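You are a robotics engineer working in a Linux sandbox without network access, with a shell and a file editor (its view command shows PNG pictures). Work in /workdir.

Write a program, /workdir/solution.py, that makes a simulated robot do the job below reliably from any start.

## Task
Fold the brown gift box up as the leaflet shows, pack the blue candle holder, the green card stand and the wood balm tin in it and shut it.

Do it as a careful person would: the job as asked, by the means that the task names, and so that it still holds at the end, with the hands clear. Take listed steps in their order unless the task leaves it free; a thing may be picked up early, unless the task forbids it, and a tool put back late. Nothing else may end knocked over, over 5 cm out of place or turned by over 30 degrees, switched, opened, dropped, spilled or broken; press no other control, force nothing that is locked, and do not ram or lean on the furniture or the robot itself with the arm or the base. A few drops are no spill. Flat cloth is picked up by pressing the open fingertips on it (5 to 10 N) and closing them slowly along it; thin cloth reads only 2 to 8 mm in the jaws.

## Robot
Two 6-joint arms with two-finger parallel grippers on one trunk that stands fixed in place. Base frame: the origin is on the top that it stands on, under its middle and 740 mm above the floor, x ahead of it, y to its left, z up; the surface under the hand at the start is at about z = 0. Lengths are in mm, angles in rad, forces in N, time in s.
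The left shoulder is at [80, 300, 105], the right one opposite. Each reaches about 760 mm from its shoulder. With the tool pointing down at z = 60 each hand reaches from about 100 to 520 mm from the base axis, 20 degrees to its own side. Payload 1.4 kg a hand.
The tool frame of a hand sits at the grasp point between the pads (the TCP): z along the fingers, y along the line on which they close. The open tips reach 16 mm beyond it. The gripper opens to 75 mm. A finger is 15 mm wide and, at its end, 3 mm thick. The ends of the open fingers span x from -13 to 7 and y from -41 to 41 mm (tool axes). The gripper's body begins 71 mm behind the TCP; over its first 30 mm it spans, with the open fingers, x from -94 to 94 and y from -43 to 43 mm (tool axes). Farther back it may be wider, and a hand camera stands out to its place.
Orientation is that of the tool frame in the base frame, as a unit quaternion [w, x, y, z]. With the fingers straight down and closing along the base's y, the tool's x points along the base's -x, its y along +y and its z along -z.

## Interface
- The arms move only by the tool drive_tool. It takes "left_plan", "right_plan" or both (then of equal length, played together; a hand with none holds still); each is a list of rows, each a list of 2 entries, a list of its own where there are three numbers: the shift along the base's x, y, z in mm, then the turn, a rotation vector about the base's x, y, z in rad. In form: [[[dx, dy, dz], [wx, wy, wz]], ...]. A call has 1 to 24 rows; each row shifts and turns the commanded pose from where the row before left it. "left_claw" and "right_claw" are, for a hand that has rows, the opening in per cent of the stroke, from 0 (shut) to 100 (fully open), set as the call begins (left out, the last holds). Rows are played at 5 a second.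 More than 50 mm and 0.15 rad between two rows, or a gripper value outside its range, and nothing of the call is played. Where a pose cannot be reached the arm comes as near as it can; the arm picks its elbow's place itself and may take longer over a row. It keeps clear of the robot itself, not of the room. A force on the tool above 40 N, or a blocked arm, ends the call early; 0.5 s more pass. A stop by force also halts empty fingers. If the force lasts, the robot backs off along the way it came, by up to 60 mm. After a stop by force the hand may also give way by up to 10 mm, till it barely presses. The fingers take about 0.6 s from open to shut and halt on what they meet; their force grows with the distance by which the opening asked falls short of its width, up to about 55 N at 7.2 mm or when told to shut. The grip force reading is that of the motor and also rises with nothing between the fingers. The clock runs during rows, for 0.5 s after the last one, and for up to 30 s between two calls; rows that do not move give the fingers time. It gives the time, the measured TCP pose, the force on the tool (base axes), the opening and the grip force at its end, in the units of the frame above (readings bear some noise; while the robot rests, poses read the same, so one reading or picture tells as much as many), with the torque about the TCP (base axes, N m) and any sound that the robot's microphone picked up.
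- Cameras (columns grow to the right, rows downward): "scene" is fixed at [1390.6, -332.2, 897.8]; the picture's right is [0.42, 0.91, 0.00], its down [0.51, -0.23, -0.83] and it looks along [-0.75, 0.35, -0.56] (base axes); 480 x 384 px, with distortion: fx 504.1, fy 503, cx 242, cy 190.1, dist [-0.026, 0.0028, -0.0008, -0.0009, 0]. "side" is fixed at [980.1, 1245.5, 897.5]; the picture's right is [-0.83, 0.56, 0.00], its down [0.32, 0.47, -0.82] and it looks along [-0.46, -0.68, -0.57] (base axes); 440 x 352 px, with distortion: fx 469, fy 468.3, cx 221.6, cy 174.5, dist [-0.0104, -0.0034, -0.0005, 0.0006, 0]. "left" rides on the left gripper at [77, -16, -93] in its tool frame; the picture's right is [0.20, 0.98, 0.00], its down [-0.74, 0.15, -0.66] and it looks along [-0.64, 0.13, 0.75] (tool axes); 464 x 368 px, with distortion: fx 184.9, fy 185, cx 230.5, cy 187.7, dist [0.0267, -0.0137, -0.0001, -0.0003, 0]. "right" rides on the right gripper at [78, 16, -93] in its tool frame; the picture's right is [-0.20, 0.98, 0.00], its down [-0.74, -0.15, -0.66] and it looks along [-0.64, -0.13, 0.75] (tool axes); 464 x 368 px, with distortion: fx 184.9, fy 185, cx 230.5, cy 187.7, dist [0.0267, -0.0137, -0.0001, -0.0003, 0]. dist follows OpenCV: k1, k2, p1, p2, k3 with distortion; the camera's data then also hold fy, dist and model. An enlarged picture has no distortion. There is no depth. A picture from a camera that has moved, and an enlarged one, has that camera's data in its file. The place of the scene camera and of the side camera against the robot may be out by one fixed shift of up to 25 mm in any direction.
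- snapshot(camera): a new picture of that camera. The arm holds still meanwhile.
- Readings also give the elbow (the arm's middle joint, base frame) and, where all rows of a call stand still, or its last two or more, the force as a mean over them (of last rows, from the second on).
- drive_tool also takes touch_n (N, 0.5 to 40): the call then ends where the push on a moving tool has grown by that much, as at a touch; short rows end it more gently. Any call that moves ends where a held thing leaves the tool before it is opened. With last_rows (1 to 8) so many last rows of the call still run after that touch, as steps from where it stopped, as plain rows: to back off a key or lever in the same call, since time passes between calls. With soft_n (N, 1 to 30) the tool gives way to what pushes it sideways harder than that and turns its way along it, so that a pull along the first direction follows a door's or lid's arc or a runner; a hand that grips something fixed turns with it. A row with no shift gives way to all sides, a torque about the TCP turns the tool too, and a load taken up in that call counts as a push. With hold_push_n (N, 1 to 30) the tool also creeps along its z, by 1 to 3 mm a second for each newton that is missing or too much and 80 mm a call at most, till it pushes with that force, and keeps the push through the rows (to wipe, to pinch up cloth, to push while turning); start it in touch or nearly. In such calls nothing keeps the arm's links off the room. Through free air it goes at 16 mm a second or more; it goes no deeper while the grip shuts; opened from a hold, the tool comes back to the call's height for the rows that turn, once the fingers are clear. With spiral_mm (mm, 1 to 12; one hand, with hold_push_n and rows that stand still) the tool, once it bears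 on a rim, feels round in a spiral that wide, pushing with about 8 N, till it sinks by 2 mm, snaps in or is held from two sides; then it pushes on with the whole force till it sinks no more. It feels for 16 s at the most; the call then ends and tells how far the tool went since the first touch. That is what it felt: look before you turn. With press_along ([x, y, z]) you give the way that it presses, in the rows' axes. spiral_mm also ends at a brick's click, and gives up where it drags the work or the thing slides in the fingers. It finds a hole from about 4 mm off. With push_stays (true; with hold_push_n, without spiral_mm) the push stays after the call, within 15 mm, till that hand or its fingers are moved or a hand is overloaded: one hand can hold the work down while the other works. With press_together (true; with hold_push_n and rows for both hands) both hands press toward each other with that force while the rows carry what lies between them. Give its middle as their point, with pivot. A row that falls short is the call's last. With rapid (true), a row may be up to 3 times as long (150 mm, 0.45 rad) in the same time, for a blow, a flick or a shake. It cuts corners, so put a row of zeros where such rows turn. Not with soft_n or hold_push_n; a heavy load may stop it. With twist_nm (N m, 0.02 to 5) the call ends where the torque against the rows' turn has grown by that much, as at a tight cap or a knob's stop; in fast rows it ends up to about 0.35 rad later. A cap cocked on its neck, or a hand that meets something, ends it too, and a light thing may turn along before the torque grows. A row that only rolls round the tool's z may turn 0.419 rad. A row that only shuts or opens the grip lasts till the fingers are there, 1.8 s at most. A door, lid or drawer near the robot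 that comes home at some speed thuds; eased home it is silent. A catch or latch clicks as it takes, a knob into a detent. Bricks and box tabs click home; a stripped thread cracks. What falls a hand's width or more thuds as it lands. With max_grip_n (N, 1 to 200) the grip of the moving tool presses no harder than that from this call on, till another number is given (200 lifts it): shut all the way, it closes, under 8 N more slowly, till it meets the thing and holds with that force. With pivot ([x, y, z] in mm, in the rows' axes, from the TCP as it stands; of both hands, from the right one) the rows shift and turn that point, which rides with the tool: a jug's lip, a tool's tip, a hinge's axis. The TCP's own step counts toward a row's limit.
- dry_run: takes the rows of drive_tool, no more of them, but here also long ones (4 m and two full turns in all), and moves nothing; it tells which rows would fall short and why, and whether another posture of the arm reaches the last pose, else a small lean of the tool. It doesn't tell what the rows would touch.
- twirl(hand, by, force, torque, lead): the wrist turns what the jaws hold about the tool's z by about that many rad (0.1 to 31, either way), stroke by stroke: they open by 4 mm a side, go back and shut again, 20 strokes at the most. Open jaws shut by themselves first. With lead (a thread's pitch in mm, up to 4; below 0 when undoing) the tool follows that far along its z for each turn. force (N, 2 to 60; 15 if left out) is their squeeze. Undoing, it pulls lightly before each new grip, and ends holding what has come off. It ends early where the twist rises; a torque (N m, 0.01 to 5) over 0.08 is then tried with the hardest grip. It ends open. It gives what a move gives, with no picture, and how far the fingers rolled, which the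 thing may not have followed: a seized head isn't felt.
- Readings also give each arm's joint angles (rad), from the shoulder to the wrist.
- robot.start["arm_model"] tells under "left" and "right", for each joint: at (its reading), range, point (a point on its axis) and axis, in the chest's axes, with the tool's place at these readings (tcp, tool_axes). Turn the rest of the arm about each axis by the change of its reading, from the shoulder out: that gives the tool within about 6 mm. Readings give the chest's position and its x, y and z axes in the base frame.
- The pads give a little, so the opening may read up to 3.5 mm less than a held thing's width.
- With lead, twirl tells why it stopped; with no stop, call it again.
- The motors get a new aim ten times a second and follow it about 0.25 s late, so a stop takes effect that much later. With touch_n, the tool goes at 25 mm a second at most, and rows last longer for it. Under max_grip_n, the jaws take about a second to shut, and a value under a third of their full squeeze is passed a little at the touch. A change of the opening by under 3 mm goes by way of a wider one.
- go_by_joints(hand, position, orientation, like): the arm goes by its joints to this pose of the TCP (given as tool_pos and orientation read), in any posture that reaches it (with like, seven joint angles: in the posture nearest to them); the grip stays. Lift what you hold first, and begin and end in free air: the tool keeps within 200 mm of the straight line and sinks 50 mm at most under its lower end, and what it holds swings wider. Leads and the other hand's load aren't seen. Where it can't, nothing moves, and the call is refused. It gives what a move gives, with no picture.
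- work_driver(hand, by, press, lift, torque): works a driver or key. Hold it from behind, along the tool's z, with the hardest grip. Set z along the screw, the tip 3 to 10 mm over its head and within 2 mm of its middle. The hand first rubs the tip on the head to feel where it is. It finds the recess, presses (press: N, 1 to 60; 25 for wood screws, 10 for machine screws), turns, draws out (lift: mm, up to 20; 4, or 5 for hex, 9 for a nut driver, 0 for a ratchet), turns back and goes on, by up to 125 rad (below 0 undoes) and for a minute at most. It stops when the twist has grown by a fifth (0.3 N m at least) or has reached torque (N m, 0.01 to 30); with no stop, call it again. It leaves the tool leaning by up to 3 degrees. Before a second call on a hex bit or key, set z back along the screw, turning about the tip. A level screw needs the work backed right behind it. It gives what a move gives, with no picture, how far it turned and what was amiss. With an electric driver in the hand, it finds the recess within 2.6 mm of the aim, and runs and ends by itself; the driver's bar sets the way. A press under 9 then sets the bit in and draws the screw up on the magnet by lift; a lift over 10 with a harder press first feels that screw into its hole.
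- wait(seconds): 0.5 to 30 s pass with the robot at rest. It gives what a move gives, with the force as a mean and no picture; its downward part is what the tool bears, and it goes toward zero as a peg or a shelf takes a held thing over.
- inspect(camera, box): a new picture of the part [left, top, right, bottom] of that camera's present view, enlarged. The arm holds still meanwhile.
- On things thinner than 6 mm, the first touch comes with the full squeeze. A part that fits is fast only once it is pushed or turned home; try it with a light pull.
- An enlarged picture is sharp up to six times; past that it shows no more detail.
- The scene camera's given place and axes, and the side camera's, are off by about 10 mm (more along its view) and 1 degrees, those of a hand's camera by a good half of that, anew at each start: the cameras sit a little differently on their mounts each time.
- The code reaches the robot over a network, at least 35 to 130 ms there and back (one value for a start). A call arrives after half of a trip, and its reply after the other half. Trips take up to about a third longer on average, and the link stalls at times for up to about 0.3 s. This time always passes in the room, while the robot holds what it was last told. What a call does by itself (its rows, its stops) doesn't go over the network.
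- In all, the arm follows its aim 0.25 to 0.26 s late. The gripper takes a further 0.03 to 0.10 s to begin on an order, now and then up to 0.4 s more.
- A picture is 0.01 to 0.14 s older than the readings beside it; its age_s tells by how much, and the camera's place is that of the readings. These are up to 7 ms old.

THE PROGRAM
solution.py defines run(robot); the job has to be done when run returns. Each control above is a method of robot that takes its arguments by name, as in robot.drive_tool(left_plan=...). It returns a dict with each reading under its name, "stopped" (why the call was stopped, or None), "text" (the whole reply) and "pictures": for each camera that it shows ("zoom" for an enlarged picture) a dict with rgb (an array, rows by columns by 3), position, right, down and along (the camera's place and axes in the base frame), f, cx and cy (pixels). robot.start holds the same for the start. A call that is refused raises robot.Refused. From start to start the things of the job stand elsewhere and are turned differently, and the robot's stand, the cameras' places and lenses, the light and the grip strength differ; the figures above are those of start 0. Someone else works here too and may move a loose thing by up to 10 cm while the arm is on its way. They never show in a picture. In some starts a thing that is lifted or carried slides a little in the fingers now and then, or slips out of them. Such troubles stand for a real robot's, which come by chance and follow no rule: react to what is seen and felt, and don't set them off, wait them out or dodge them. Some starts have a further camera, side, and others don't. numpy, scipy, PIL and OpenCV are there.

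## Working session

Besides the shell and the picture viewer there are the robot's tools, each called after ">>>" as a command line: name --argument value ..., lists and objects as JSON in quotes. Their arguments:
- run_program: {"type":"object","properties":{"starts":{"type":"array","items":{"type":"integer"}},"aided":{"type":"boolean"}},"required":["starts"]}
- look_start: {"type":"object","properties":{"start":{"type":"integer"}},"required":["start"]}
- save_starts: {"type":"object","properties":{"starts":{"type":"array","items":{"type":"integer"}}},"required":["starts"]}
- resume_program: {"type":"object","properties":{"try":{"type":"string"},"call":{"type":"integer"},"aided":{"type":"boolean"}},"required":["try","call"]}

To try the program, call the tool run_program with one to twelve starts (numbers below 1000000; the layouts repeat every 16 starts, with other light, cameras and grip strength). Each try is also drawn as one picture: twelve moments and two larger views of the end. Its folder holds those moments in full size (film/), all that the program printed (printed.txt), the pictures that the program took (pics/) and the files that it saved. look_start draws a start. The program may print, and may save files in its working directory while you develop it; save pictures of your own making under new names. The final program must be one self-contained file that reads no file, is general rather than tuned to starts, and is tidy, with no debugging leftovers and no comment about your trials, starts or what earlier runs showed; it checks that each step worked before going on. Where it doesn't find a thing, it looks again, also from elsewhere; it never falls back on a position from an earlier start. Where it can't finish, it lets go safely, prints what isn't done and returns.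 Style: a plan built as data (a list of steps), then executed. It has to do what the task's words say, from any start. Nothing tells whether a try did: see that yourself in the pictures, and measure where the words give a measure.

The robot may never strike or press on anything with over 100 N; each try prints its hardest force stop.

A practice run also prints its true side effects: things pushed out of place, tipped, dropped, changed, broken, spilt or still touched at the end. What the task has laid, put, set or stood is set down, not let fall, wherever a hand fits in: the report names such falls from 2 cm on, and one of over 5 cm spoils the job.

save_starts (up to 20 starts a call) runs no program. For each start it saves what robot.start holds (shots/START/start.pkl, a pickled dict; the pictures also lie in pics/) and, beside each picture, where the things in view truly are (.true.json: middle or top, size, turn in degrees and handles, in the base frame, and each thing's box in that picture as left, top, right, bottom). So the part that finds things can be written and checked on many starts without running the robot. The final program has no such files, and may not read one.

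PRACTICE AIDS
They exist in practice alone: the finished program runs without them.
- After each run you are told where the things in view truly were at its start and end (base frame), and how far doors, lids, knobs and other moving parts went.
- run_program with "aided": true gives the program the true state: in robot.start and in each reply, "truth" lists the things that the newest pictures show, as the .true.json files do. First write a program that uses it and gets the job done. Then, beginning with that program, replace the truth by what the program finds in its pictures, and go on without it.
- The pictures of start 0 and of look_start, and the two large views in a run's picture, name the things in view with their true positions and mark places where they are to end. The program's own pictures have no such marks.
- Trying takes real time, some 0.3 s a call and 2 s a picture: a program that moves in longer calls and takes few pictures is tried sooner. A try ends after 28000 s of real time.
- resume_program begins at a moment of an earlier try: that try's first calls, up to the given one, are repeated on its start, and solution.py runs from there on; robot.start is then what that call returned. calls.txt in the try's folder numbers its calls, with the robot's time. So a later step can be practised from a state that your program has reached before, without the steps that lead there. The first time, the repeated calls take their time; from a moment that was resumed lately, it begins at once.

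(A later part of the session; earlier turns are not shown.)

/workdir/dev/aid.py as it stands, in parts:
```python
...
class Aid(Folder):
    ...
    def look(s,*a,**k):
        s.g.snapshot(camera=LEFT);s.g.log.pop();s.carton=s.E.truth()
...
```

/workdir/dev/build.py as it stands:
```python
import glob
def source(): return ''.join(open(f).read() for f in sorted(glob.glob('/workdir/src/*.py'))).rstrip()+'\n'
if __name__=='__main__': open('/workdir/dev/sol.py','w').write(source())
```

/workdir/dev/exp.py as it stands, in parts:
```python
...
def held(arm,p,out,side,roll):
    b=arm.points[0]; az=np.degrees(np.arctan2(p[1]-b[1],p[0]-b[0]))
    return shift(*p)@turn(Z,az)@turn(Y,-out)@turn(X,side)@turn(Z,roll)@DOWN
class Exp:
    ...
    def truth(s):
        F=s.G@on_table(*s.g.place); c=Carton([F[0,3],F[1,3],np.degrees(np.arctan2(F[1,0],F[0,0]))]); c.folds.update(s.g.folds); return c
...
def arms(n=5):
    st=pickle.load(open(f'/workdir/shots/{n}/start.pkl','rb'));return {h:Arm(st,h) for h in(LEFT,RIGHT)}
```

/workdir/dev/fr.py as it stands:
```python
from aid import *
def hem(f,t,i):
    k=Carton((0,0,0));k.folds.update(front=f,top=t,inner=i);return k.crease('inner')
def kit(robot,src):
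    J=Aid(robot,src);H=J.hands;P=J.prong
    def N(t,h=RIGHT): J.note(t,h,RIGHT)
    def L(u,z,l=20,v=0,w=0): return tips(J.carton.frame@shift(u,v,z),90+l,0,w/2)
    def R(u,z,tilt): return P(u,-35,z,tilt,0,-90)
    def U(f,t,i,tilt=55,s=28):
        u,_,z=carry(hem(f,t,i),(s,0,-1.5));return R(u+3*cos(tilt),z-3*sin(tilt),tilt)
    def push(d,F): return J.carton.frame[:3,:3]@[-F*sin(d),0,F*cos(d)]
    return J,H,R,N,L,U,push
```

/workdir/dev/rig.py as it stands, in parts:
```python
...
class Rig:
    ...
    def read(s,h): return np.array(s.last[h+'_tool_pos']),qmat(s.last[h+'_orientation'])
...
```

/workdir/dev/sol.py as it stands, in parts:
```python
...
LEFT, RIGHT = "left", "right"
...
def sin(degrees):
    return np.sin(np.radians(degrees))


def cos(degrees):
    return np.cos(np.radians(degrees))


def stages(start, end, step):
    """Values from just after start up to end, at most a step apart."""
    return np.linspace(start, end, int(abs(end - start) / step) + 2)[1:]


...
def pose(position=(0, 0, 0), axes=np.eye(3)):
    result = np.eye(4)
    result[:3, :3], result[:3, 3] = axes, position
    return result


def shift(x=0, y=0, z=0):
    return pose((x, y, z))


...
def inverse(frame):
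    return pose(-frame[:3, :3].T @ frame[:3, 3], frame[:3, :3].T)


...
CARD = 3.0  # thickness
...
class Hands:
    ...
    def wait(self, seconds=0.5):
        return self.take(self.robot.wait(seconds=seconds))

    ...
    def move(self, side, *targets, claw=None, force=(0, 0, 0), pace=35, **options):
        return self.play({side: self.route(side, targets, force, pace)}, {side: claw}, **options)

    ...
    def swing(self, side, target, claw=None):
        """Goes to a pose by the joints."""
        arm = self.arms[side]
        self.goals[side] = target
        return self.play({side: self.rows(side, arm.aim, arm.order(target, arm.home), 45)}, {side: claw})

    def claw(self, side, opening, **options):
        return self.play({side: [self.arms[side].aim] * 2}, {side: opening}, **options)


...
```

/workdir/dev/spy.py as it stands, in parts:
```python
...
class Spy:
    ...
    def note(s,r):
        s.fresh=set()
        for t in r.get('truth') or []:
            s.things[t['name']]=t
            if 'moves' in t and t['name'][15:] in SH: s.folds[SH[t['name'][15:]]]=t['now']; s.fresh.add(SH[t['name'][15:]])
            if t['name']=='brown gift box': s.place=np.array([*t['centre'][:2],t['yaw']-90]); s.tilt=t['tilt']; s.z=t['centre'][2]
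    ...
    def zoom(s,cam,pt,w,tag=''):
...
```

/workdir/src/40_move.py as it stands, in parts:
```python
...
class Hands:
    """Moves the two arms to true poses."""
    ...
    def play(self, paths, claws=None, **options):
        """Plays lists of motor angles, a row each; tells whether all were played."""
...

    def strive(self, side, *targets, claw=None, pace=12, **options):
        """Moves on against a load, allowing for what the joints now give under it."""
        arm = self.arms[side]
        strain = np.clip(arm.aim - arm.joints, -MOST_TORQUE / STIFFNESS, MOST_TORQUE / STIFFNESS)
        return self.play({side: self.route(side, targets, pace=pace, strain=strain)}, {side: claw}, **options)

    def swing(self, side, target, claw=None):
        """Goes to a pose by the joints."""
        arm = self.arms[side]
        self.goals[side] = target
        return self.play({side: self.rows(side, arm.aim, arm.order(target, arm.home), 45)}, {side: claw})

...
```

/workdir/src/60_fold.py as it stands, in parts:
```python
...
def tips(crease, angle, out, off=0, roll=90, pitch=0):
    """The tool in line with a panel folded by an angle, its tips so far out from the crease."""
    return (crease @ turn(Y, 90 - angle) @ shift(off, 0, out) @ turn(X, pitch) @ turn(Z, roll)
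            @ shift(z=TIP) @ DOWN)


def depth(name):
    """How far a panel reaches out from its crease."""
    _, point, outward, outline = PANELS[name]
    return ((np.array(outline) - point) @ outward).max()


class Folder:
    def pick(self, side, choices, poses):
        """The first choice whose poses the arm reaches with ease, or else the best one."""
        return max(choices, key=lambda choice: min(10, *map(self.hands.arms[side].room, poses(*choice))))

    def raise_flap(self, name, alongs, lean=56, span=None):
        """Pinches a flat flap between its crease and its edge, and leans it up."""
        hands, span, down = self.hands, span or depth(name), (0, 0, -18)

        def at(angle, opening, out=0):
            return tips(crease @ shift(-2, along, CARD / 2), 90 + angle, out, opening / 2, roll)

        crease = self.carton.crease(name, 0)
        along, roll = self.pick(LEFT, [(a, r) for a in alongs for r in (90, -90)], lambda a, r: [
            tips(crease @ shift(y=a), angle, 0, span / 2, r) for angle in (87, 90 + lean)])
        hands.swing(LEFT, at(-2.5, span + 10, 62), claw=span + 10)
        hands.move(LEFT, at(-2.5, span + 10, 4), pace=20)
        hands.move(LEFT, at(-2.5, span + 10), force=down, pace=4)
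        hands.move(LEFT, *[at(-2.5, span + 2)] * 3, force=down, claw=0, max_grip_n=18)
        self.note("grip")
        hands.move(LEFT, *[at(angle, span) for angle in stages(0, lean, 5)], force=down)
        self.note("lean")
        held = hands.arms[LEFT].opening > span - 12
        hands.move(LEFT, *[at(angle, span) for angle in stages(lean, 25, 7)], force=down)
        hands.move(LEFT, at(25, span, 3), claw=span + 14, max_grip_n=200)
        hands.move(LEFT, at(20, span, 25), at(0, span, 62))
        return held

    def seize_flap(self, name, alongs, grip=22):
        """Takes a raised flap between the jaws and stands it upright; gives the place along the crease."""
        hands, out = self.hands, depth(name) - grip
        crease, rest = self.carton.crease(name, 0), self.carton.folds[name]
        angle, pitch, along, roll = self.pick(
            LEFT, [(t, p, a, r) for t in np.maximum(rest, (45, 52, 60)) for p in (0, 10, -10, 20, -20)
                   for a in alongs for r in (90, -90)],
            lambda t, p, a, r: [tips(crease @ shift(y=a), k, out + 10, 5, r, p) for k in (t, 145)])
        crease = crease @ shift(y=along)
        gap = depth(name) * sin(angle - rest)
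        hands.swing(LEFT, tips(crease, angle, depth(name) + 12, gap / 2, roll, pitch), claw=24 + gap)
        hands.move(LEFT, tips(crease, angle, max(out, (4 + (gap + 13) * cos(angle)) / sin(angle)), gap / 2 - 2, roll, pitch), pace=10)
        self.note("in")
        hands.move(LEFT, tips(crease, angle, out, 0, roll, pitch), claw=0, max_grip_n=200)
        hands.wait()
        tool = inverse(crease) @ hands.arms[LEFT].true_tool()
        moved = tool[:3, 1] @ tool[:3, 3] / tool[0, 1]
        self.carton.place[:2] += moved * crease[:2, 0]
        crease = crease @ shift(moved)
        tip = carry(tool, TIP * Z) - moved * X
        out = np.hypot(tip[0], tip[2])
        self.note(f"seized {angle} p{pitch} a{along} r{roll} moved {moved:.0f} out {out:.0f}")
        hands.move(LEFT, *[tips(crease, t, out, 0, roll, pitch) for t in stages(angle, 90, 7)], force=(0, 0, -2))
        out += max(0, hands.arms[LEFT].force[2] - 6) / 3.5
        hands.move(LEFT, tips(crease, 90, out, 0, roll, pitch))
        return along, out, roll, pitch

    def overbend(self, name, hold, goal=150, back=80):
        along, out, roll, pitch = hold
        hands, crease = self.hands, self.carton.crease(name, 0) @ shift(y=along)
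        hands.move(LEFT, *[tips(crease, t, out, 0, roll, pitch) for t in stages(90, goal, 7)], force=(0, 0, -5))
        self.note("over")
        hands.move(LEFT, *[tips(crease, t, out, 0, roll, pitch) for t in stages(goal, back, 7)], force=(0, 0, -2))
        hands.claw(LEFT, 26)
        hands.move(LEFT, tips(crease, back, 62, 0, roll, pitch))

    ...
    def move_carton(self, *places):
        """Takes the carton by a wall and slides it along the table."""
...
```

View /workdir/pics/m0.png

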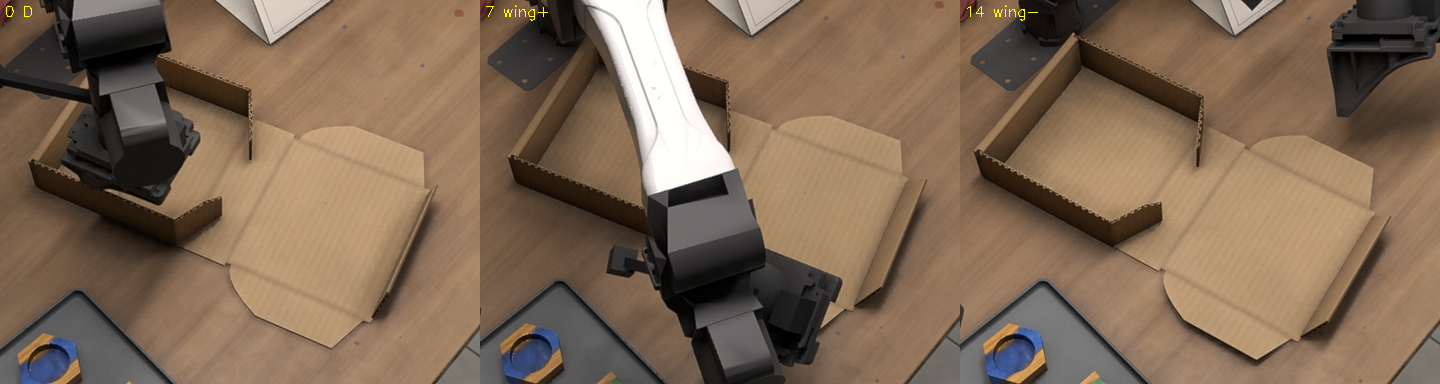

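```bash
cd /workdir
python3 - <<'E'
s=open('/workdir/src/60_fold.py').read()
a=s.index("    def raise_flap");b=s.index("    def seize_flap")
s=s[:a]+'''    def raise_flap(self, name, alongs, leans=(56,)):
        """Pinches a flap between its crease and its edge and leans it up, stroke after stroke."""
        hands, down = self.hands, (0, 0, -18)

        def at(angle, opening, out=0):
            return tips(crease @ shift(-2, along, CARD / 2), 90 + angle, out, opening / 2, roll)

        crease, rest = self.carton.crease(name, 0), max(0, self.carton.folds[name])
        along, roll = self.pick(LEFT, [(a, r) for a in alongs for r in (90, -90)], lambda a, r: [
            tips(crease @ shift(y=a), angle, 0, depth(name) / 2, r) for angle in (87, 90 + max(leans))])
        span = depth(name) * cos(rest)
        hands.swing(LEFT, at(-2.5, span + 10, 62), claw=span + 10)
        hands.move(LEFT, at(-2.5, span + 10, 4), pace=20)
        hands.move(LEFT, at(-2.5, span + 10), force=down, pace=4)
        for lean in leans:
            hands.move(LEFT, *[at(-2.5, span + 2)] * 3, force=down, claw=0, max_grip_n=18)
            self.note("grip")
            span = hands.arms[LEFT].opening
            hands.move(LEFT, *[at(angle, span) for angle in stages(0, lean, 5)], force=down)
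            self.note("lean")
            back = 0.57 * (rest + lean - 16) - rest
            hands.move(LEFT, *[at(angle, span) for angle in stages(lean, back, 7)], force=down)
            rest += back
            hands.move(LEFT, *[at(back, span + 10)] * 2, force=down, claw=span + 10, max_grip_n=200)
            hands.move(LEFT, *[at(angle, span + 10) for angle in stages(back, -2.5, 7)], force=down)
            span = depth(name) * cos(rest)
        hands.move(LEFT, shift(z=3) @ hands.goals[LEFT], shift(z=62) @ hands.goals[LEFT])

'''+s[b:]
open('/workdir/src/60_fold.py','w').write(s)
E
python3 dev/build.py
cat > solution.py <<'E'
import sys; sys.path.insert(0,'/workdir/dev')
from fr import *
@guarded
def run(robot):
    J,H,R,N0,L,U,push=kit(robot,'050_start5')
    def N(t,h=LEFT): J.g.tag=t;J.zoom((-130,0,20),480,('scene',));J.note(t);J.g.log.pop();J.look()
    H.swing(RIGHT,held(H.arms[RIGHT],(330,-120,170),25,0,0))
    J.move_carton((370,250,-105),(330,230,-125),(270,230,-150),(210,232,-165));N('D')
    for w,al in(('wing+',(15,25,5)),('wing-',(-15,-25,-5))):
        J.raise_flap(w,al,(66,68));N(w)
    J.raise_flap('flap',(0,),(60,60,60,60));N('flap')
E
```

```text
(no output)
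```

>>> resume_program --try "050_start5" --call 325 --aided true

```text
start 5: the program ran to its end; ended at 441 s after 95 calls; force stops 0; side effects: none; picture: runs/053_start5/film.png
truly, at the start (base frame, mm): brown gift box middle [338.0, 247.0, 2.0], turned 113.0 degrees; blue candle holder middle [324.0, -17.0, 14.0], turned 84.0 degrees; brown gift box inside top [336.0, 246.0, 3.0], turned 113.0 degrees; green card stand middle [409.0, -26.0, 14.0], turned 84.0 degrees; wood balm tin middle [494.0, -34.0, 14.0], turned 84.0 degrees; folded green t-shirt middle [455.0, -245.0, 31.0], turned 91.0 degrees; brown gift box front wall middle [436.0, 288.0, 2.0], turned to -0.0 degrees (shut 90.0, open 0.0); folded green t-shirt middle [445.0, -249.0, 10.0], turned 89.0 degrees; brown gift box wall top middle [462.0, 299.0, 2.0], turned to -0.0 degrees (shut 90.0, open 0.0); brown gift box inner wall middle [487.0, 309.0, 2.0], turned to 0.0 degrees (shut 90.0, open 0.0); brown gift box right front ear middle [394.0, 391.0, 2.0], turned to -0.0 degrees (shut 90.0, open 0.0); brown gift box right side middle [295.0, 349.0, 2.0], turned to 0.0 degrees (shut 90.0, open 0.0); brown gift box left front ear middle [480.0, 186.0, 2.0], turned to -0.0 degrees (shut 90.0, open 0.0); brown gift box left side middle [381.0, 144.0, 2.0], turned to 0.0 degrees (shut 90.0, open 0.0); blue t-shirt middle [208.0, -283.0, 31.0], its own corners (two of the hem, then the upper outer ends) [[285.0, -276.0, 1.0], [213.0, -286.0, 1.0], [157.0, -182.0, 1.0], [262.0, -358.0, 1.0]], the middle of its top edge [123.0, -259.0, 5.0], 20% lying open; brown gift box back wall middle [240.0, 205.0, 2.0], turned to -0.0 degrees (shut 90.0, open 0.0)
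truly, at the end (base frame, mm): brown gift box middle [220.0, 234.0, 2.0], turned -77.0 degrees; blue candle holder middle [324.0, -17.0, 14.0], turned 84.0 degrees; brown gift box inside top [222.0, 234.0, 3.0], turned -77.0 degrees; green card stand middle [409.0, -26.0, 14.0], turned 84.0 degrees; wood balm tin middle [494.0, -34.0, 14.0], turned 84.0 degrees; brown gift box lid flap middle [514.0, 303.0, 10.0], turned to 23.6 degrees (shut 90.0, open 0.0); brown gift box lid middle [422.0, 282.0, 2.0], turned to -0.0 degrees (shut 90.0, open 0.0); brown gift box left lid wing middle [403.0, 377.0, 13.0], turned to 37.6 degrees (shut 90.0, open 0.0); brown gift box right lid wing middle [448.0, 187.0, 12.0], turned to 33.6 degrees (shut 90.0, open 0.0); grey order tray middle [409.0, -26.0, 6.0], turned 84.0 degrees; brown gift box back wall middle [324.0, 258.0, 2.0], turned to 0.0 degrees (shut 90.0, open 0.0); folded green t-shirt middle [455.0, -245.0, 31.0], turned 91.0 degrees; brown gift box left back ear middle [294.0, 315.0, 26.0], turned to 64.3 degrees (shut 90.0, open 0.0); brown gift box right back ear middle [323.0, 194.0, 26.0], turned to 62.8 degrees (shut 90.0, open 0.0); folded green t-shirt middle [445.0, -249.0, 10.0], turned 89.0 degrees; blue t-shirt middle [208.0, -283.0, 31.0], its own corners (two of the hem, then the upper outer ends) [[285.0, -276.0, 1.0], [213.0, -286.0, 1.0], [157.0, -182.0, 1.0], [262.0, -358.0, 1.0]], the middle of its top edge [123.0, -259.0, 5.0], 20% lying open
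truly, parts that move: brown gift box front wall turns from 90 (shut) to 0 (open) degrees: -0 at the start, -0 to 89.4 on the way, 89.4 at the end; brown gift box wall top turns from 90 (shut) to 0 (open) degrees: -0 at the start, -0 to 93.5 on the way, 93.5 at the end; brown gift box inner wall turns from 90 (shut) to 0 (open) degrees: 0 at the start, 0 to 85.7 on the way, 85.7 at the end; brown gift box right front ear turns from 90 (shut) to 0 (open) degrees: -0 at the start, -0 to 89.6 on the way, 89.6 at the end; brown gift box right side turns from 90 (shut) to 0 (open) degrees: 0 at the start, 0 to 89.8 on the way, 89.8 at the end; brown gift box left front ear turns from 90 (shut) to 0 (open) degrees: -0 at the start, -0 to 89.6 on the way, 89.6 at the end; brown gift box left side turns from 90 (shut) to 0 (open) degrees: 0 at the start, 0 to 89.7 on the way, 89.7 at the end; brown gift box back wall turns from 90 (shut) to 0 (open) degrees: -0 at the start, -0.6 to -0 on the way, 0 at the end
```

```bash
cd /workdir; ./o 5,10,-1 3 1
```

```text
== runs/053_start5
D t345 l lag -0 -0 0 F -0 0 -1 o30 | 220 234 -166 t0 be+=63 be-=64 front=89 fe+=90 fe-=90 inner=86 side+=90 side-=90 top=94
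grip t351 l lag -2 0 -4 F -3 2 24 o38 | 220 234 -166 t0 
lean t355 l lag -1 -2 -12 F 1 -3 16 o15 | 220 234 -166 t0 wing+=24
grip t361 l lag -1 4 -4 F -2 3 24 o37 | 220 232 -166 t0 wing+=15
lean t364 l lag -0 2 -3 F 1 0 20 o35 | 220 232 -166 t0 wing+=87
wing+ t370 l lag -1 4 3 F 3 -1 -1 o47 | 220 232 -166 t0 wing+=34
grip t376 l lag -0 1 -3 F -3 -2 24 o41 | 220 232 -166 t0 
lean t381 l lag 1 7 -16 F 0 -0 8 o8 | 220 232 -166 t0 wing-=25
grip t386 l lag 1 -1 -3 F -3 -4 24 o37 | 220 232 -166 t0 wing-=16
lean t390 l lag -2 0 -1 F -6 2 17 o32 | 220 232 -166 t0 wing-=84
wing- t396 l lag 1 2 2 F 2 -0 -1 o47 | 220 232 -166 t0 wing-=38
grip t404 l lag 0 0 -5 F -4 -1 23 o43 | 221 232 -166 t0 
lean t408 l lag 3 0 -8 F -4 1 16 o36 | 221 232 -166 t0 flap=64
grip t414 l lag -6 1 -5 F -3 -4 26 o34 | 222 233 -166 t1 flap=1
lean t417 l lag 12 -0 -21 F -3 -1 12 o0 | 217 232 -166 t0 flap=10
grip t423 l lag -3 0 -5 F -4 -2 24 o38 | 218 233 -166 t0 flap=5
lean t426 l lag 6 0 -11 F 1 -1 18 o36 | 218 233 -166 t0 flap=68
grip t431 l lag -5 -0 -5 F -5 -2 22 o36 | 219 234 -167 t0 flap=9
lean t435 l lag 5 -0 -9 F -1 0 16 o36 | 219 234 -167 t0 flap=71
flap t441 l lag -1 2 -1 F 1 -0 -1 o46 | 220 234 -167 t0 flap=24
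real 246
```

View /workdir/pics/m0.png

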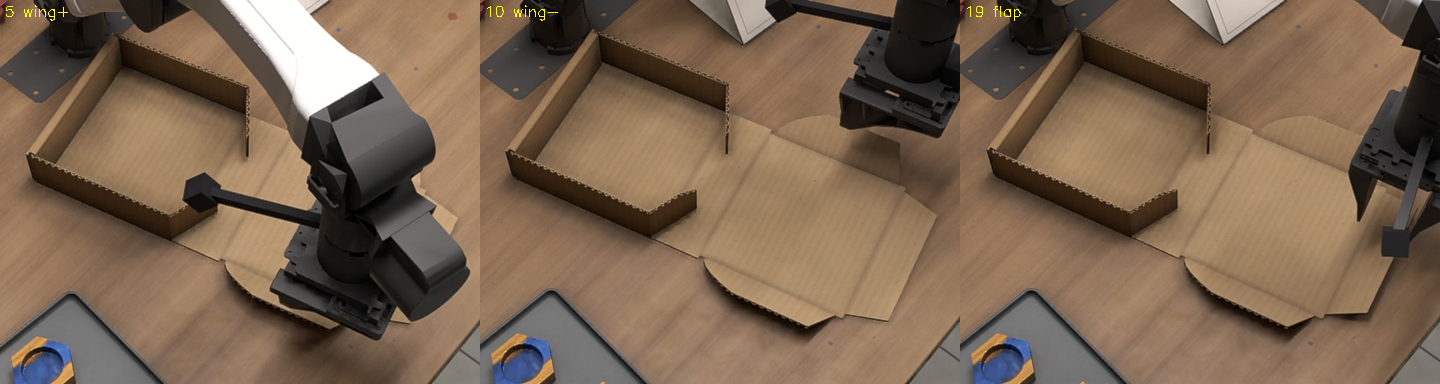

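```bash
cd /workdir
python3 - <<'E'
s=open('/workdir/src/60_fold.py').read()
a=s.index("    def raise_flap");b=s.index("        hands.wait()\n        tool = inverse(crease)")
s=s[:a]+'''    def raise_flap(self, name, alongs, lean=55, inside=5):
        """Pinches a flat flap between its crease and its edge, and leans it up."""
        hands, span, down = self.hands, depth(name) + inside, (0, 0, -18)

        def at(angle, opening, out=0):
            return tips(crease @ shift(-inside, along, CARD / 2), 90 + angle, out, opening / 2, roll)

        crease = self.carton.crease(name, 0)
        along, roll = self.pick(LEFT, [(a, r) for a in alongs for r in (90, -90)], lambda a, r: [
            tips(crease @ shift(y=a), angle, 0, span / 2, r) for angle in (87, 90 + lean)])
        hands.swing(LEFT, at(-2.5, span + 7, 62), claw=span + 7)
        hands.move(LEFT, at(-2.5, span + 7, 4), pace=20)
        hands.move(LEFT, at(-2.5, span + 7), force=down, pace=4)
        hands.move(LEFT, *[at(-2.5, span - 1)] * 3, force=down, claw=0, max_grip_n=18)
        self.note("grip")
        hands.move(LEFT, *[at(angle, span - 2) for angle in stages(0, lean, 5)], force=down)
        self.note("lean")
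        hands.move(LEFT, *[at(angle, span - 2) for angle in stages(lean, 25, 7)], force=down)
        hands.move(LEFT, at(25, span, 3), claw=span + 14, max_grip_n=200)
        hands.move(LEFT, at(20, span, 25), at(0, span, 62))

    def seize_flap(self, name, alongs):
        """Takes a raised flap between the jaws and stands it upright; tells how it is held."""
        hands, crease, rest = self.hands, self.carton.crease(name, 0), self.carton.folds[name]
        angle, pitch, along, roll = self.pick(
            LEFT, [(t, p, a, r) for t in np.maximum(rest, (45, 52, 60)) for p in (0, 10, -10, 20, -20)
                   for a in alongs for r in (90, -90)],
            lambda t, p, a, r: [tips(crease @ shift(y=a), k, 35, 5, r, p) for k in (t, 145)])
        crease = crease @ shift(y=along)
        edge = crease @ shift(depth(name) * cos(rest), 0, depth(name) * sin(rest) - CARD / 2)
        bite = min(22, (edge[2, 3] - 4 - 8 * abs(sin(pitch))) / sin(angle))
        opening = min(50, 10 + (bite * sin(angle - rest) + 8) / cos(angle - rest))
        under = tips(edge, angle, -bite, -opening / 2, roll, pitch)
        away = pose(crease[:3, :3] @ [cos(rest), 0, sin(rest)] * (bite + 12))
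        hands.swing(LEFT, shift(z=30) @ away @ under, claw=opening)
        hands.move(LEFT, away @ under, under, pace=12)
        self.note("in")
        hands.move(LEFT, tips(edge, angle, -bite, -CARD / 2, roll, pitch), claw=0, max_grip_n=40)
'''+s[b:]
s=s.replace('''        hands.claw(LEFT, 26)
''','''        hands.claw(LEFT, 26, max_grip_n=200)
''')
open('/workdir/src/60_fold.py','w').write(s)
E
python3 dev/build.py
cat > solution.py <<'E'
import sys; sys.path.insert(0,'/workdir/dev')
from fr import *
@guarded
def run(robot):
    J,H,R,N0,L,U,push=kit(robot,'050_start5')
    def N(t,h=LEFT): J.g.tag=t;J.zoom((-130,0,20),480,('scene',));J.note(t);J.g.log.pop();J.carton=J.E.truth()
    H.swing(RIGHT,held(H.arms[RIGHT],(330,-120,170),25,0,0))
    J.move_carton((370,205,-100));N('C')
    J.raise_flap('flap',(0,25,-25));N('raised')
    hold=J.seize_flap('flap',(0,25,-25));J.overbend('flap',hold,155,85);N('flap')
    J.move_carton((330,230,-125),(270,230,-150),(210,232,-165));N('D')
    for w,al in(('wing+',(-14,)),('wing-',(14,))):
        J.raise_flap(w,al,50);N('raised')
        hold=J.seize_flap(w,(0,));J.overbend(w,hold,110,58);N(w)
E
```

```text
(no output)
```

>>> resume_program --try "050_start5" --call 325 --aided true

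```text
start 5: the program ran to its end; ended at 446 s after 106 calls; force stops 0; side effects: none; picture: runs/054_start5/film.png
truly, at the start (base frame, mm): brown gift box middle [338.0, 247.0, 2.0], turned 113.0 degrees; blue candle holder middle [324.0, -17.0, 14.0], turned 84.0 degrees; brown gift box inside top [336.0, 246.0, 3.0], turned 113.0 degrees; green card stand middle [409.0, -26.0, 14.0], turned 84.0 degrees; wood balm tin middle [494.0, -34.0, 14.0], turned 84.0 degrees; folded green t-shirt middle [455.0, -245.0, 31.0], turned 91.0 degrees; brown gift box front wall middle [436.0, 288.0, 2.0], turned to -0.0 degrees (shut 90.0, open 0.0); folded green t-shirt middle [445.0, -249.0, 10.0], turned 89.0 degrees; brown gift box wall top middle [462.0, 299.0, 2.0], turned to -0.0 degrees (shut 90.0, open 0.0); brown gift box inner wall middle [487.0, 309.0, 2.0], turned to 0.0 degrees (shut 90.0, open 0.0); brown gift box right front ear middle [394.0, 391.0, 2.0], turned to -0.0 degrees (shut 90.0, open 0.0); brown gift box right side middle [295.0, 349.0, 2.0], turned to 0.0 degrees (shut 90.0, open 0.0); brown gift box left front ear middle [480.0, 186.0, 2.0], turned to -0.0 degrees (shut 90.0, open 0.0); brown gift box left side middle [381.0, 144.0, 2.0], turned to 0.0 degrees (shut 90.0, open 0.0); blue t-shirt middle [208.0, -283.0, 31.0], its own corners (two of the hem, then the upper outer ends) [[285.0, -276.0, 1.0], [213.0, -286.0, 1.0], [157.0, -182.0, 1.0], [262.0, -358.0, 1.0]], the middle of its top edge [123.0, -259.0, 5.0], 20% lying open; brown gift box back wall middle [240.0, 205.0, 2.0], turned to -0.0 degrees (shut 90.0, open 0.0)
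truly, at the end (base frame, mm): brown gift box middle [221.0, 224.0, 2.0], turned -80.0 degrees; blue candle holder middle [324.0, -17.0, 14.0], turned 84.0 degrees; brown gift box inside top [223.0, 224.0, 3.0], turned -80.0 degrees; green card stand middle [409.0, -26.0, 14.0], turned 84.0 degrees; wood balm tin middle [494.0, -34.0, 14.0], turned 84.0 degrees; brown gift box left lid wing middle [411.0, 359.0, 5.0], turned to 12.0 degrees (shut 90.0, open 0.0); brown gift box left back ear middle [299.0, 300.0, 26.0], turned to 64.2 degrees (shut 90.0, open 0.0); brown gift box lid middle [425.0, 260.0, 2.0], turned to -0.0 degrees (shut 90.0, open 0.0); brown gift box lid flap middle [505.0, 274.0, 21.0], turned to 76.7 degrees (shut 90.0, open 0.0); brown gift box back wall middle [326.0, 242.0, 2.0], turned to 0.0 degrees (shut 90.0, open 0.0); grey order tray middle [409.0, -26.0, 6.0], turned 84.0 degrees; brown gift box left side middle [206.0, 309.0, 26.0], turned to 89.7 degrees (shut 90.0, open 0.0); folded green t-shirt middle [455.0, -245.0, 31.0], turned 91.0 degrees; folded green t-shirt middle [445.0, -249.0, 10.0], turned 89.0 degrees; brown gift box right back ear middle [321.0, 179.0, 26.0], turned to 62.8 degrees (shut 90.0, open 0.0); blue t-shirt middle [208.0, -283.0, 31.0], its own corners (two of the hem, then the upper outer ends) [[285.0, -276.0, 1.0], [213.0, -286.0, 1.0], [157.0, -182.0, 1.0], [262.0, -358.0, 1.0]], the middle of its top edge [123.0, -259.0, 5.0], 20% lying open
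truly, parts that move: brown gift box front wall turns from 90 (shut) to 0 (open) degrees: -0 at the start, -0 to 89.4 on the way, 89.4 at the end; brown gift box wall top turns from 90 (shut) to 0 (open) degrees: -0 at the start, -0 to 93.5 on the way, 93.5 at the end; brown gift box inner wall turns from 90 (shut) to 0 (open) degrees: 0 at the start, 0 to 85.7 on the way, 85.7 at the end; brown gift box right front ear turns from 90 (shut) to 0 (open) degrees: -0 at the start, -0 to 89.6 on the way, 89.6 at the end; brown gift box right side turns from 90 (shut) to 0 (open) degrees: 0 at the start, 0 to 90.5 on the way, 90.4 at the end; brown gift box left front ear turns from 90 (shut) to 0 (open) degrees: -0 at the start, -0 to 89.6 on the way, 89.6 at the end; brown gift box left side turns from 90 (shut) to 0 (open) degrees: 0 at the start, 0 to 89.7 on the way, 89.7 at the end; brown gift box back wall turns from 90 (shut) to 0 (open) degrees: -0 at the start, -0.2 to 0.1 on the way, 0 at the end
```

```bash
cd /workdir; ./o 6,13,-1 3 1
```

```text
== runs/054_start5
C t340 l lag 3 3 0 F -1 -2 -2 o30 | 376 208 -101 t0 be+=63 be-=64 front=89 fe+=90 fe-=90 inner=86 side+=90 side-=90 top=94
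grip t348 l lag 2 2 -4 F -3 3 25 o48 | 376 209 -101 t0 
lean t351 l lag -1 2 -5 F -5 3 16 o36 | 375 208 -101 t0 flap=60
raised t356 l lag 2 2 2 F 3 -5 -2 o59 | 374 204 -101 t0 flap=26
in t361 l lag 0 1 -1 F -4 2 0 o28 | 374 204 -101 t0 
seized 60.0 p-20 a25 r-90 moved 0 out 25 t363 l lag 14 6 15 F -4 1 14 o2 | 372 201 -102 t0 flap=54
over t368 l lag 5 6 -0 F -1 2 4 o2 | 373 202 -102 t0 flap=155
flap t374 l lag 4 3 -1 F 1 1 -2 o26 | 374 204 -102 t0 flap=80
D t389 l lag -1 5 -0 F 0 -1 -2 o30 | 221 231 -165 t0 
grip t396 l lag -2 4 -4 F -1 -0 20 o44 | 221 230 -165 t0 
lean t398 l lag -2 4 -5 F 0 4 18 o37 | 221 230 -165 t0 flap=78 wing+=54
raised t403 l lag 0 6 3 F 4 -1 -1 o60 | 220 230 -165 t0 wing+=23
in t406 l lag 1 3 -0 F -3 5 1 o28 | 220 230 -165 t0 
seized 60.0 p20 a0 r90 moved 18 out 20 t409 l lag -2 -2 10 F 2 4 9 o5 | 220 232 -165 t0 wing+=33
over t412 l lag 1 -6 5 F 5 -6 27 o5 | 221 233 -165 t0 wing+=84
wing+ t417 l lag -1 3 -1 F 0 -2 -0 o26 | 223 233 -166 t0 wing+=41
grip t423 l lag -1 1 -3 F -3 -3 22 o46 | 223 233 -166 t0 
lean t427 l lag -1 10 -15 F 4 -2 6 o7 | 223 232 -166 t0 wing-=16
raised t431 l lag -0 4 1 F 2 0 -2 o59 | 220 228 -167 t0 wing-=12
in t435 l lag 1 1 1 F -2 -1 0 o22 | 220 228 -167 t0 
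seized 45.0 p-10 a0 r-90 moved 25 out 11 t437 l lag -0 3 3 F 1 1 -1 o0 | 221 225 -169 t0 
over t441 l lag 1 5 -3 F -1 0 2 o0 | 220 223 -170 t0 wing-=9
wing- t446 l lag -1 4 1 F 2 0 -1 o26 | 221 224 -170 t0 wing-=12
real 270
```

View /workdir/pics/m0.png

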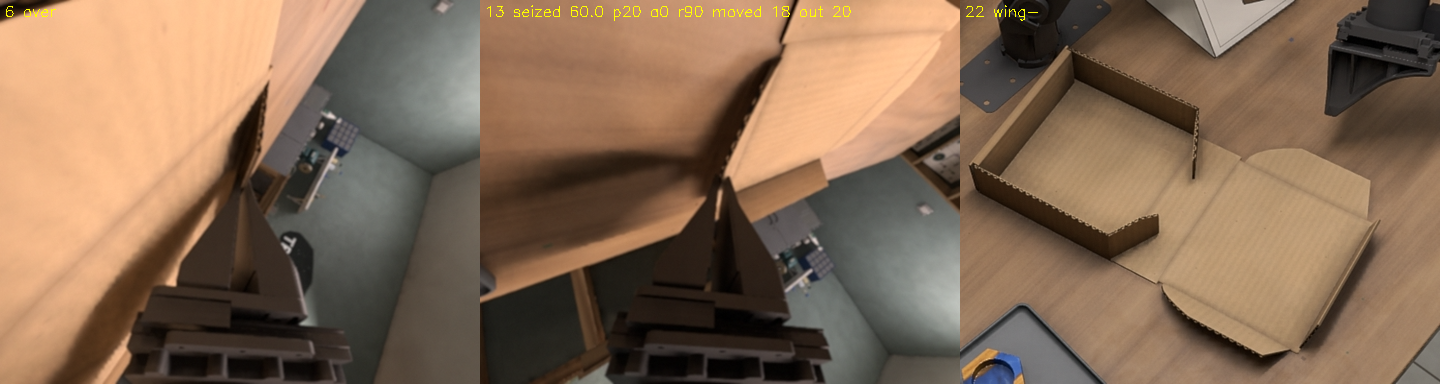

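```bash
cd /workdir
python3 - <<'E'
s=open('/workdir/src/60_fold.py').read()
s=s.replace('''        hands, span, down = self.hands, depth(name) + inside, (0, 0, -18)
''','''        hands, rest, down = self.hands, self.carton.folds[name], (0, 0, -18)
        span = depth(name) * cos(rest) + inside
''').replace('''        hands.move(LEFT, at(-2.5, span + 7, 4), pace=20)
''','''        hands.move(LEFT, at(-2.5, span + 7, 5), pace=20)
        hands.settle(LEFT)
        self.note("hover")
''').replace('''stages(lean, 25, 7)], force=down)
        hands.move(LEFT, at(25, span, 3), claw=span + 14, max_grip_n=200)
        hands.move(LEFT, at(20, span, 25), at(0, span, 62))''','''stages(lean, back, 7)], force=down)
        hands.move(LEFT, at(back, span, 3), claw=span + 14, max_grip_n=200)
        hands.move(LEFT, at(back, span, 25), at(0, span, 62))''').replace('''        self.note("lean")
''','''        self.note("lean")
        back = 0.57 * (rest + lean - 12) - rest
''')
open('/workdir/src/60_fold.py','w').write(s)
s=open('/workdir/src/40_move.py').read()
a=s.index("    def strive");b=s.index("    def swing")
s=s[:a]+'''    def settle(self, *sides):
        """Nudges the joints of free hands over the last bit, on which their friction has stopped them."""
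        arms = {side: self.arms[side] for side in sides}
        self.play({side: [2 * arm.aim - arm.joints] * 3 + [arm.aim] for side, arm in arms.items()})

'''+s[b:]
open('/workdir/src/40_move.py','w').write(s)
E
python3 dev/build.py; tail -1 runs/054_start5/calls.txt
cat > solution.py <<'E'
import sys; sys.path.insert(0,'/workdir/dev')
from fr import *
@guarded
def run(robot):
    J,H,R,N0,L,U,push=kit(robot,'054_start5')
    def N(t,h=LEFT): J.g.tag=t;J.note(t);J.g.log.pop();J.carton=J.E.truth()
    st=H.settle
    def settle(s):
        A=H.arms[s];e=A.aim-A.joints;st(s);J.g.p((e*1000).round(),((A.aim-A.joints)*1000).round())
    H.settle=settle
    for w,al in(('wing+',(-14,)),('wing-',(14,))):
        for i in range(3):
            J.raise_flap(w,al,52);N('raised')
            if J.carton.folds[w]>43: break
E
```

```text
431 445.6 s snapshot
```

>>> resume_program --try "054_start5" --call 431 --aided true

```text
start 5: the program ran to its end; ended at 492 s after 42 calls; force stops 0; side effects: none; picture: runs/055_start5/film.png
truly, at the start (base frame, mm): brown gift box middle [338.0, 247.0, 2.0], turned 113.0 degrees; blue candle holder middle [324.0, -17.0, 14.0], turned 84.0 degrees; brown gift box inside top [336.0, 246.0, 3.0], turned 113.0 degrees; green card stand middle [409.0, -26.0, 14.0], turned 84.0 degrees; wood balm tin middle [494.0, -34.0, 14.0], turned 84.0 degrees; folded green t-shirt middle [455.0, -245.0, 31.0], turned 91.0 degrees; brown gift box front wall middle [436.0, 288.0, 2.0], turned to -0.0 degrees (shut 90.0, open 0.0); folded green t-shirt middle [445.0, -249.0, 10.0], turned 89.0 degrees; brown gift box wall top middle [462.0, 299.0, 2.0], turned to -0.0 degrees (shut 90.0, open 0.0); brown gift box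 inner wall middle [487.0, 309.0, 2.0], turned to 0.0 degrees (shut 90.0, open 0.0); brown gift box right front ear middle [394.0, 391.0, 2.0], turned to -0.0 degrees (shut 90.0, open 0.0); brown gift box right side middle [295.0, 349.0, 2.0], turned to 0.0 degrees (shut 90.0, open 0.0); brown gift box left front ear middle [480.0, 186.0, 2.0], turned to -0.0 degrees (shut 90.0, open 0.0); brown gift box left side middle [381.0, 144.0, 2.0], turned to 0.0 degrees (shut 90.0, open 0.0); blue t-shirt middle [208.0, -283.0, 31.0], its own corners (two of the hem, then the upper outer ends) [[285.0, -276.0, 1.0], [213.0, -286.0, 1.0], [157.0, -182.0, 1.0], [262.0, -358.0, 1.0]], the middle of its top edge [123.0, -259.0, 5.0], 20% lying open; brown gift box back wall middle [240.0, 205.0, 2.0], turned to -0.0 degrees (shut 90.0, open 0.0)
truly, at the end (base frame, mm): brown gift box middle [217.0, 221.0, 2.0], turned -81.0 degrees; blue candle holder middle [324.0, -17.0, 14.0], turned 84.0 degrees; brown gift box inside top [219.0, 221.0, 3.0], turned -81.0 degrees; green card stand middle [409.0, -26.0, 14.0], turned 84.0 degrees; wood balm tin middle [494.0, -34.0, 14.0], turned 84.0 degrees; brown gift box left lid wing middle [411.0, 341.0, 19.0], turned to 71.7 degrees (shut 90.0, open 0.0); brown gift box left back ear middle [296.0, 296.0, 26.0], turned to 64.3 degrees (shut 90.0, open 0.0); brown gift box lid middle [422.0, 254.0, 2.0], turned to 0.0 degrees (shut 90.0, open 0.0); brown gift box lid flap middle [502.0, 267.0, 21.0], turned to 75.0 degrees (shut 90.0, open 0.0); brown gift box back wall middle [322.0, 238.0, 2.0], turned to -0.0 degrees (shut 90.0, open 0.0); brown gift box right lid wing middle [439.0, 167.0, 19.0], turned to 68.7 degrees (shut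 90.0, open 0.0); brown gift box right back ear middle [317.0, 174.0, 26.0], turned to 62.8 degrees (shut 90.0, open 0.0); brown gift box left side middle [203.0, 306.0, 26.0], turned to 89.6 degrees (shut 90.0, open 0.0); grey order tray middle [409.0, -26.0, 6.0], turned 84.0 degrees; folded green t-shirt middle [455.0, -245.0, 31.0], turned 91.0 degrees; folded green t-shirt middle [445.0, -249.0, 10.0], turned 89.0 degrees
truly, parts that move: brown gift box front wall turns from 90 (shut) to 0 (open) degrees: -0 at the start, -0 to 89.4 on the way, 89.4 at the end; brown gift box wall top turns from 90 (shut) to 0 (open) degrees: -0 at the start, -0 to 93.5 on the way, 93.5 at the end; brown gift box inner wall turns from 90 (shut) to 0 (open) degrees: 0 at the start, 0 to 85.7 on the way, 85.7 at the end; brown gift box right front ear turns from 90 (shut) to 0 (open) degrees: -0 at the start, -0 to -0 on the way, -0 at the end; brown gift box right side turns from 90 (shut) to 0 (open) degrees: 0 at the start, 0 to 90.5 on the way, 90.4 at the end; brown gift box left front ear turns from 90 (shut) to 0 (open) degrees: -0 at the start, -0 to 89.6 on the way, 89.6 at the end; brown gift box left side turns from 90 (shut) to 0 (open) degrees: 0 at the start, 0 to 89.7 on the way, 89.6 at the end; brown gift box back wall turns from 90 (shut) to 0 (open) degrees: -0 at the start, -0.2 to 0.1 on the way, -0 at the end
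```

```bash
cd /workdir; ./o
```

```text
== runs/055_start5
[ -5.  -4.  25. -17.   3.   5.] [ -4. -11.  35. -21.  -1.   0.]
hover t452 l lag -2 3 4 F 4 -2 0 o43 | 221 224 -170 t0 be+=63 be-=64 flap=77 front=89 fe+=90 fe-=90 inner=86 side+=90 side-=90 top=94 wing+=40 wing-=12
grip t455 l lag -4 -1 -4 F -2 1 23 o28 | 221 224 -170 t0 wing+=50
lean t458 l lag -2 -7 -15 F -1 0 22 o4 | 221 223 -170 t0 wing+=131
raised t463 l lag -1 2 1 F 4 -2 -2 o50 | 220 224 -170 t0 wing+=69
[ -9.  -0.  15. -17. -12.   0.] [-5.  0.  3. -3.  0. -1.]
hover t467 l lag 0 2 1 F -1 0 0 o52 | 220 224 -170 t0 
grip t470 l lag -2 1 -3 F -1 -2 19 o47 | 220 224 -170 t0 
lean t473 l lag -2 2 -4 F -3 -0 17 o35 | 220 223 -170 t0 wing-=69
raised t477 l lag -1 2 -0 F -1 -0 -1 o59 | 219 223 -170 t0 wing-=31
[ -8.  -2.  17. -13. -10.   0.] [-12.  -7.  20. -13.  -8.  -2.]
hover t481 l lag -2 3 2 F 1 -1 1 o47 | 219 223 -170 t0 
grip t484 l lag -3 5 -2 F -3 1 20 o34 | 219 223 -170 t0 wing-=44
lean t488 l lag -3 15 -16 F -7 2 15 o3 | 219 221 -170 t0 flap=75 wing-=134
raised t492 l lag -1 2 1 F 0 1 -1 o54 | 217 221 -171 t0 wing-=72
real 88
```

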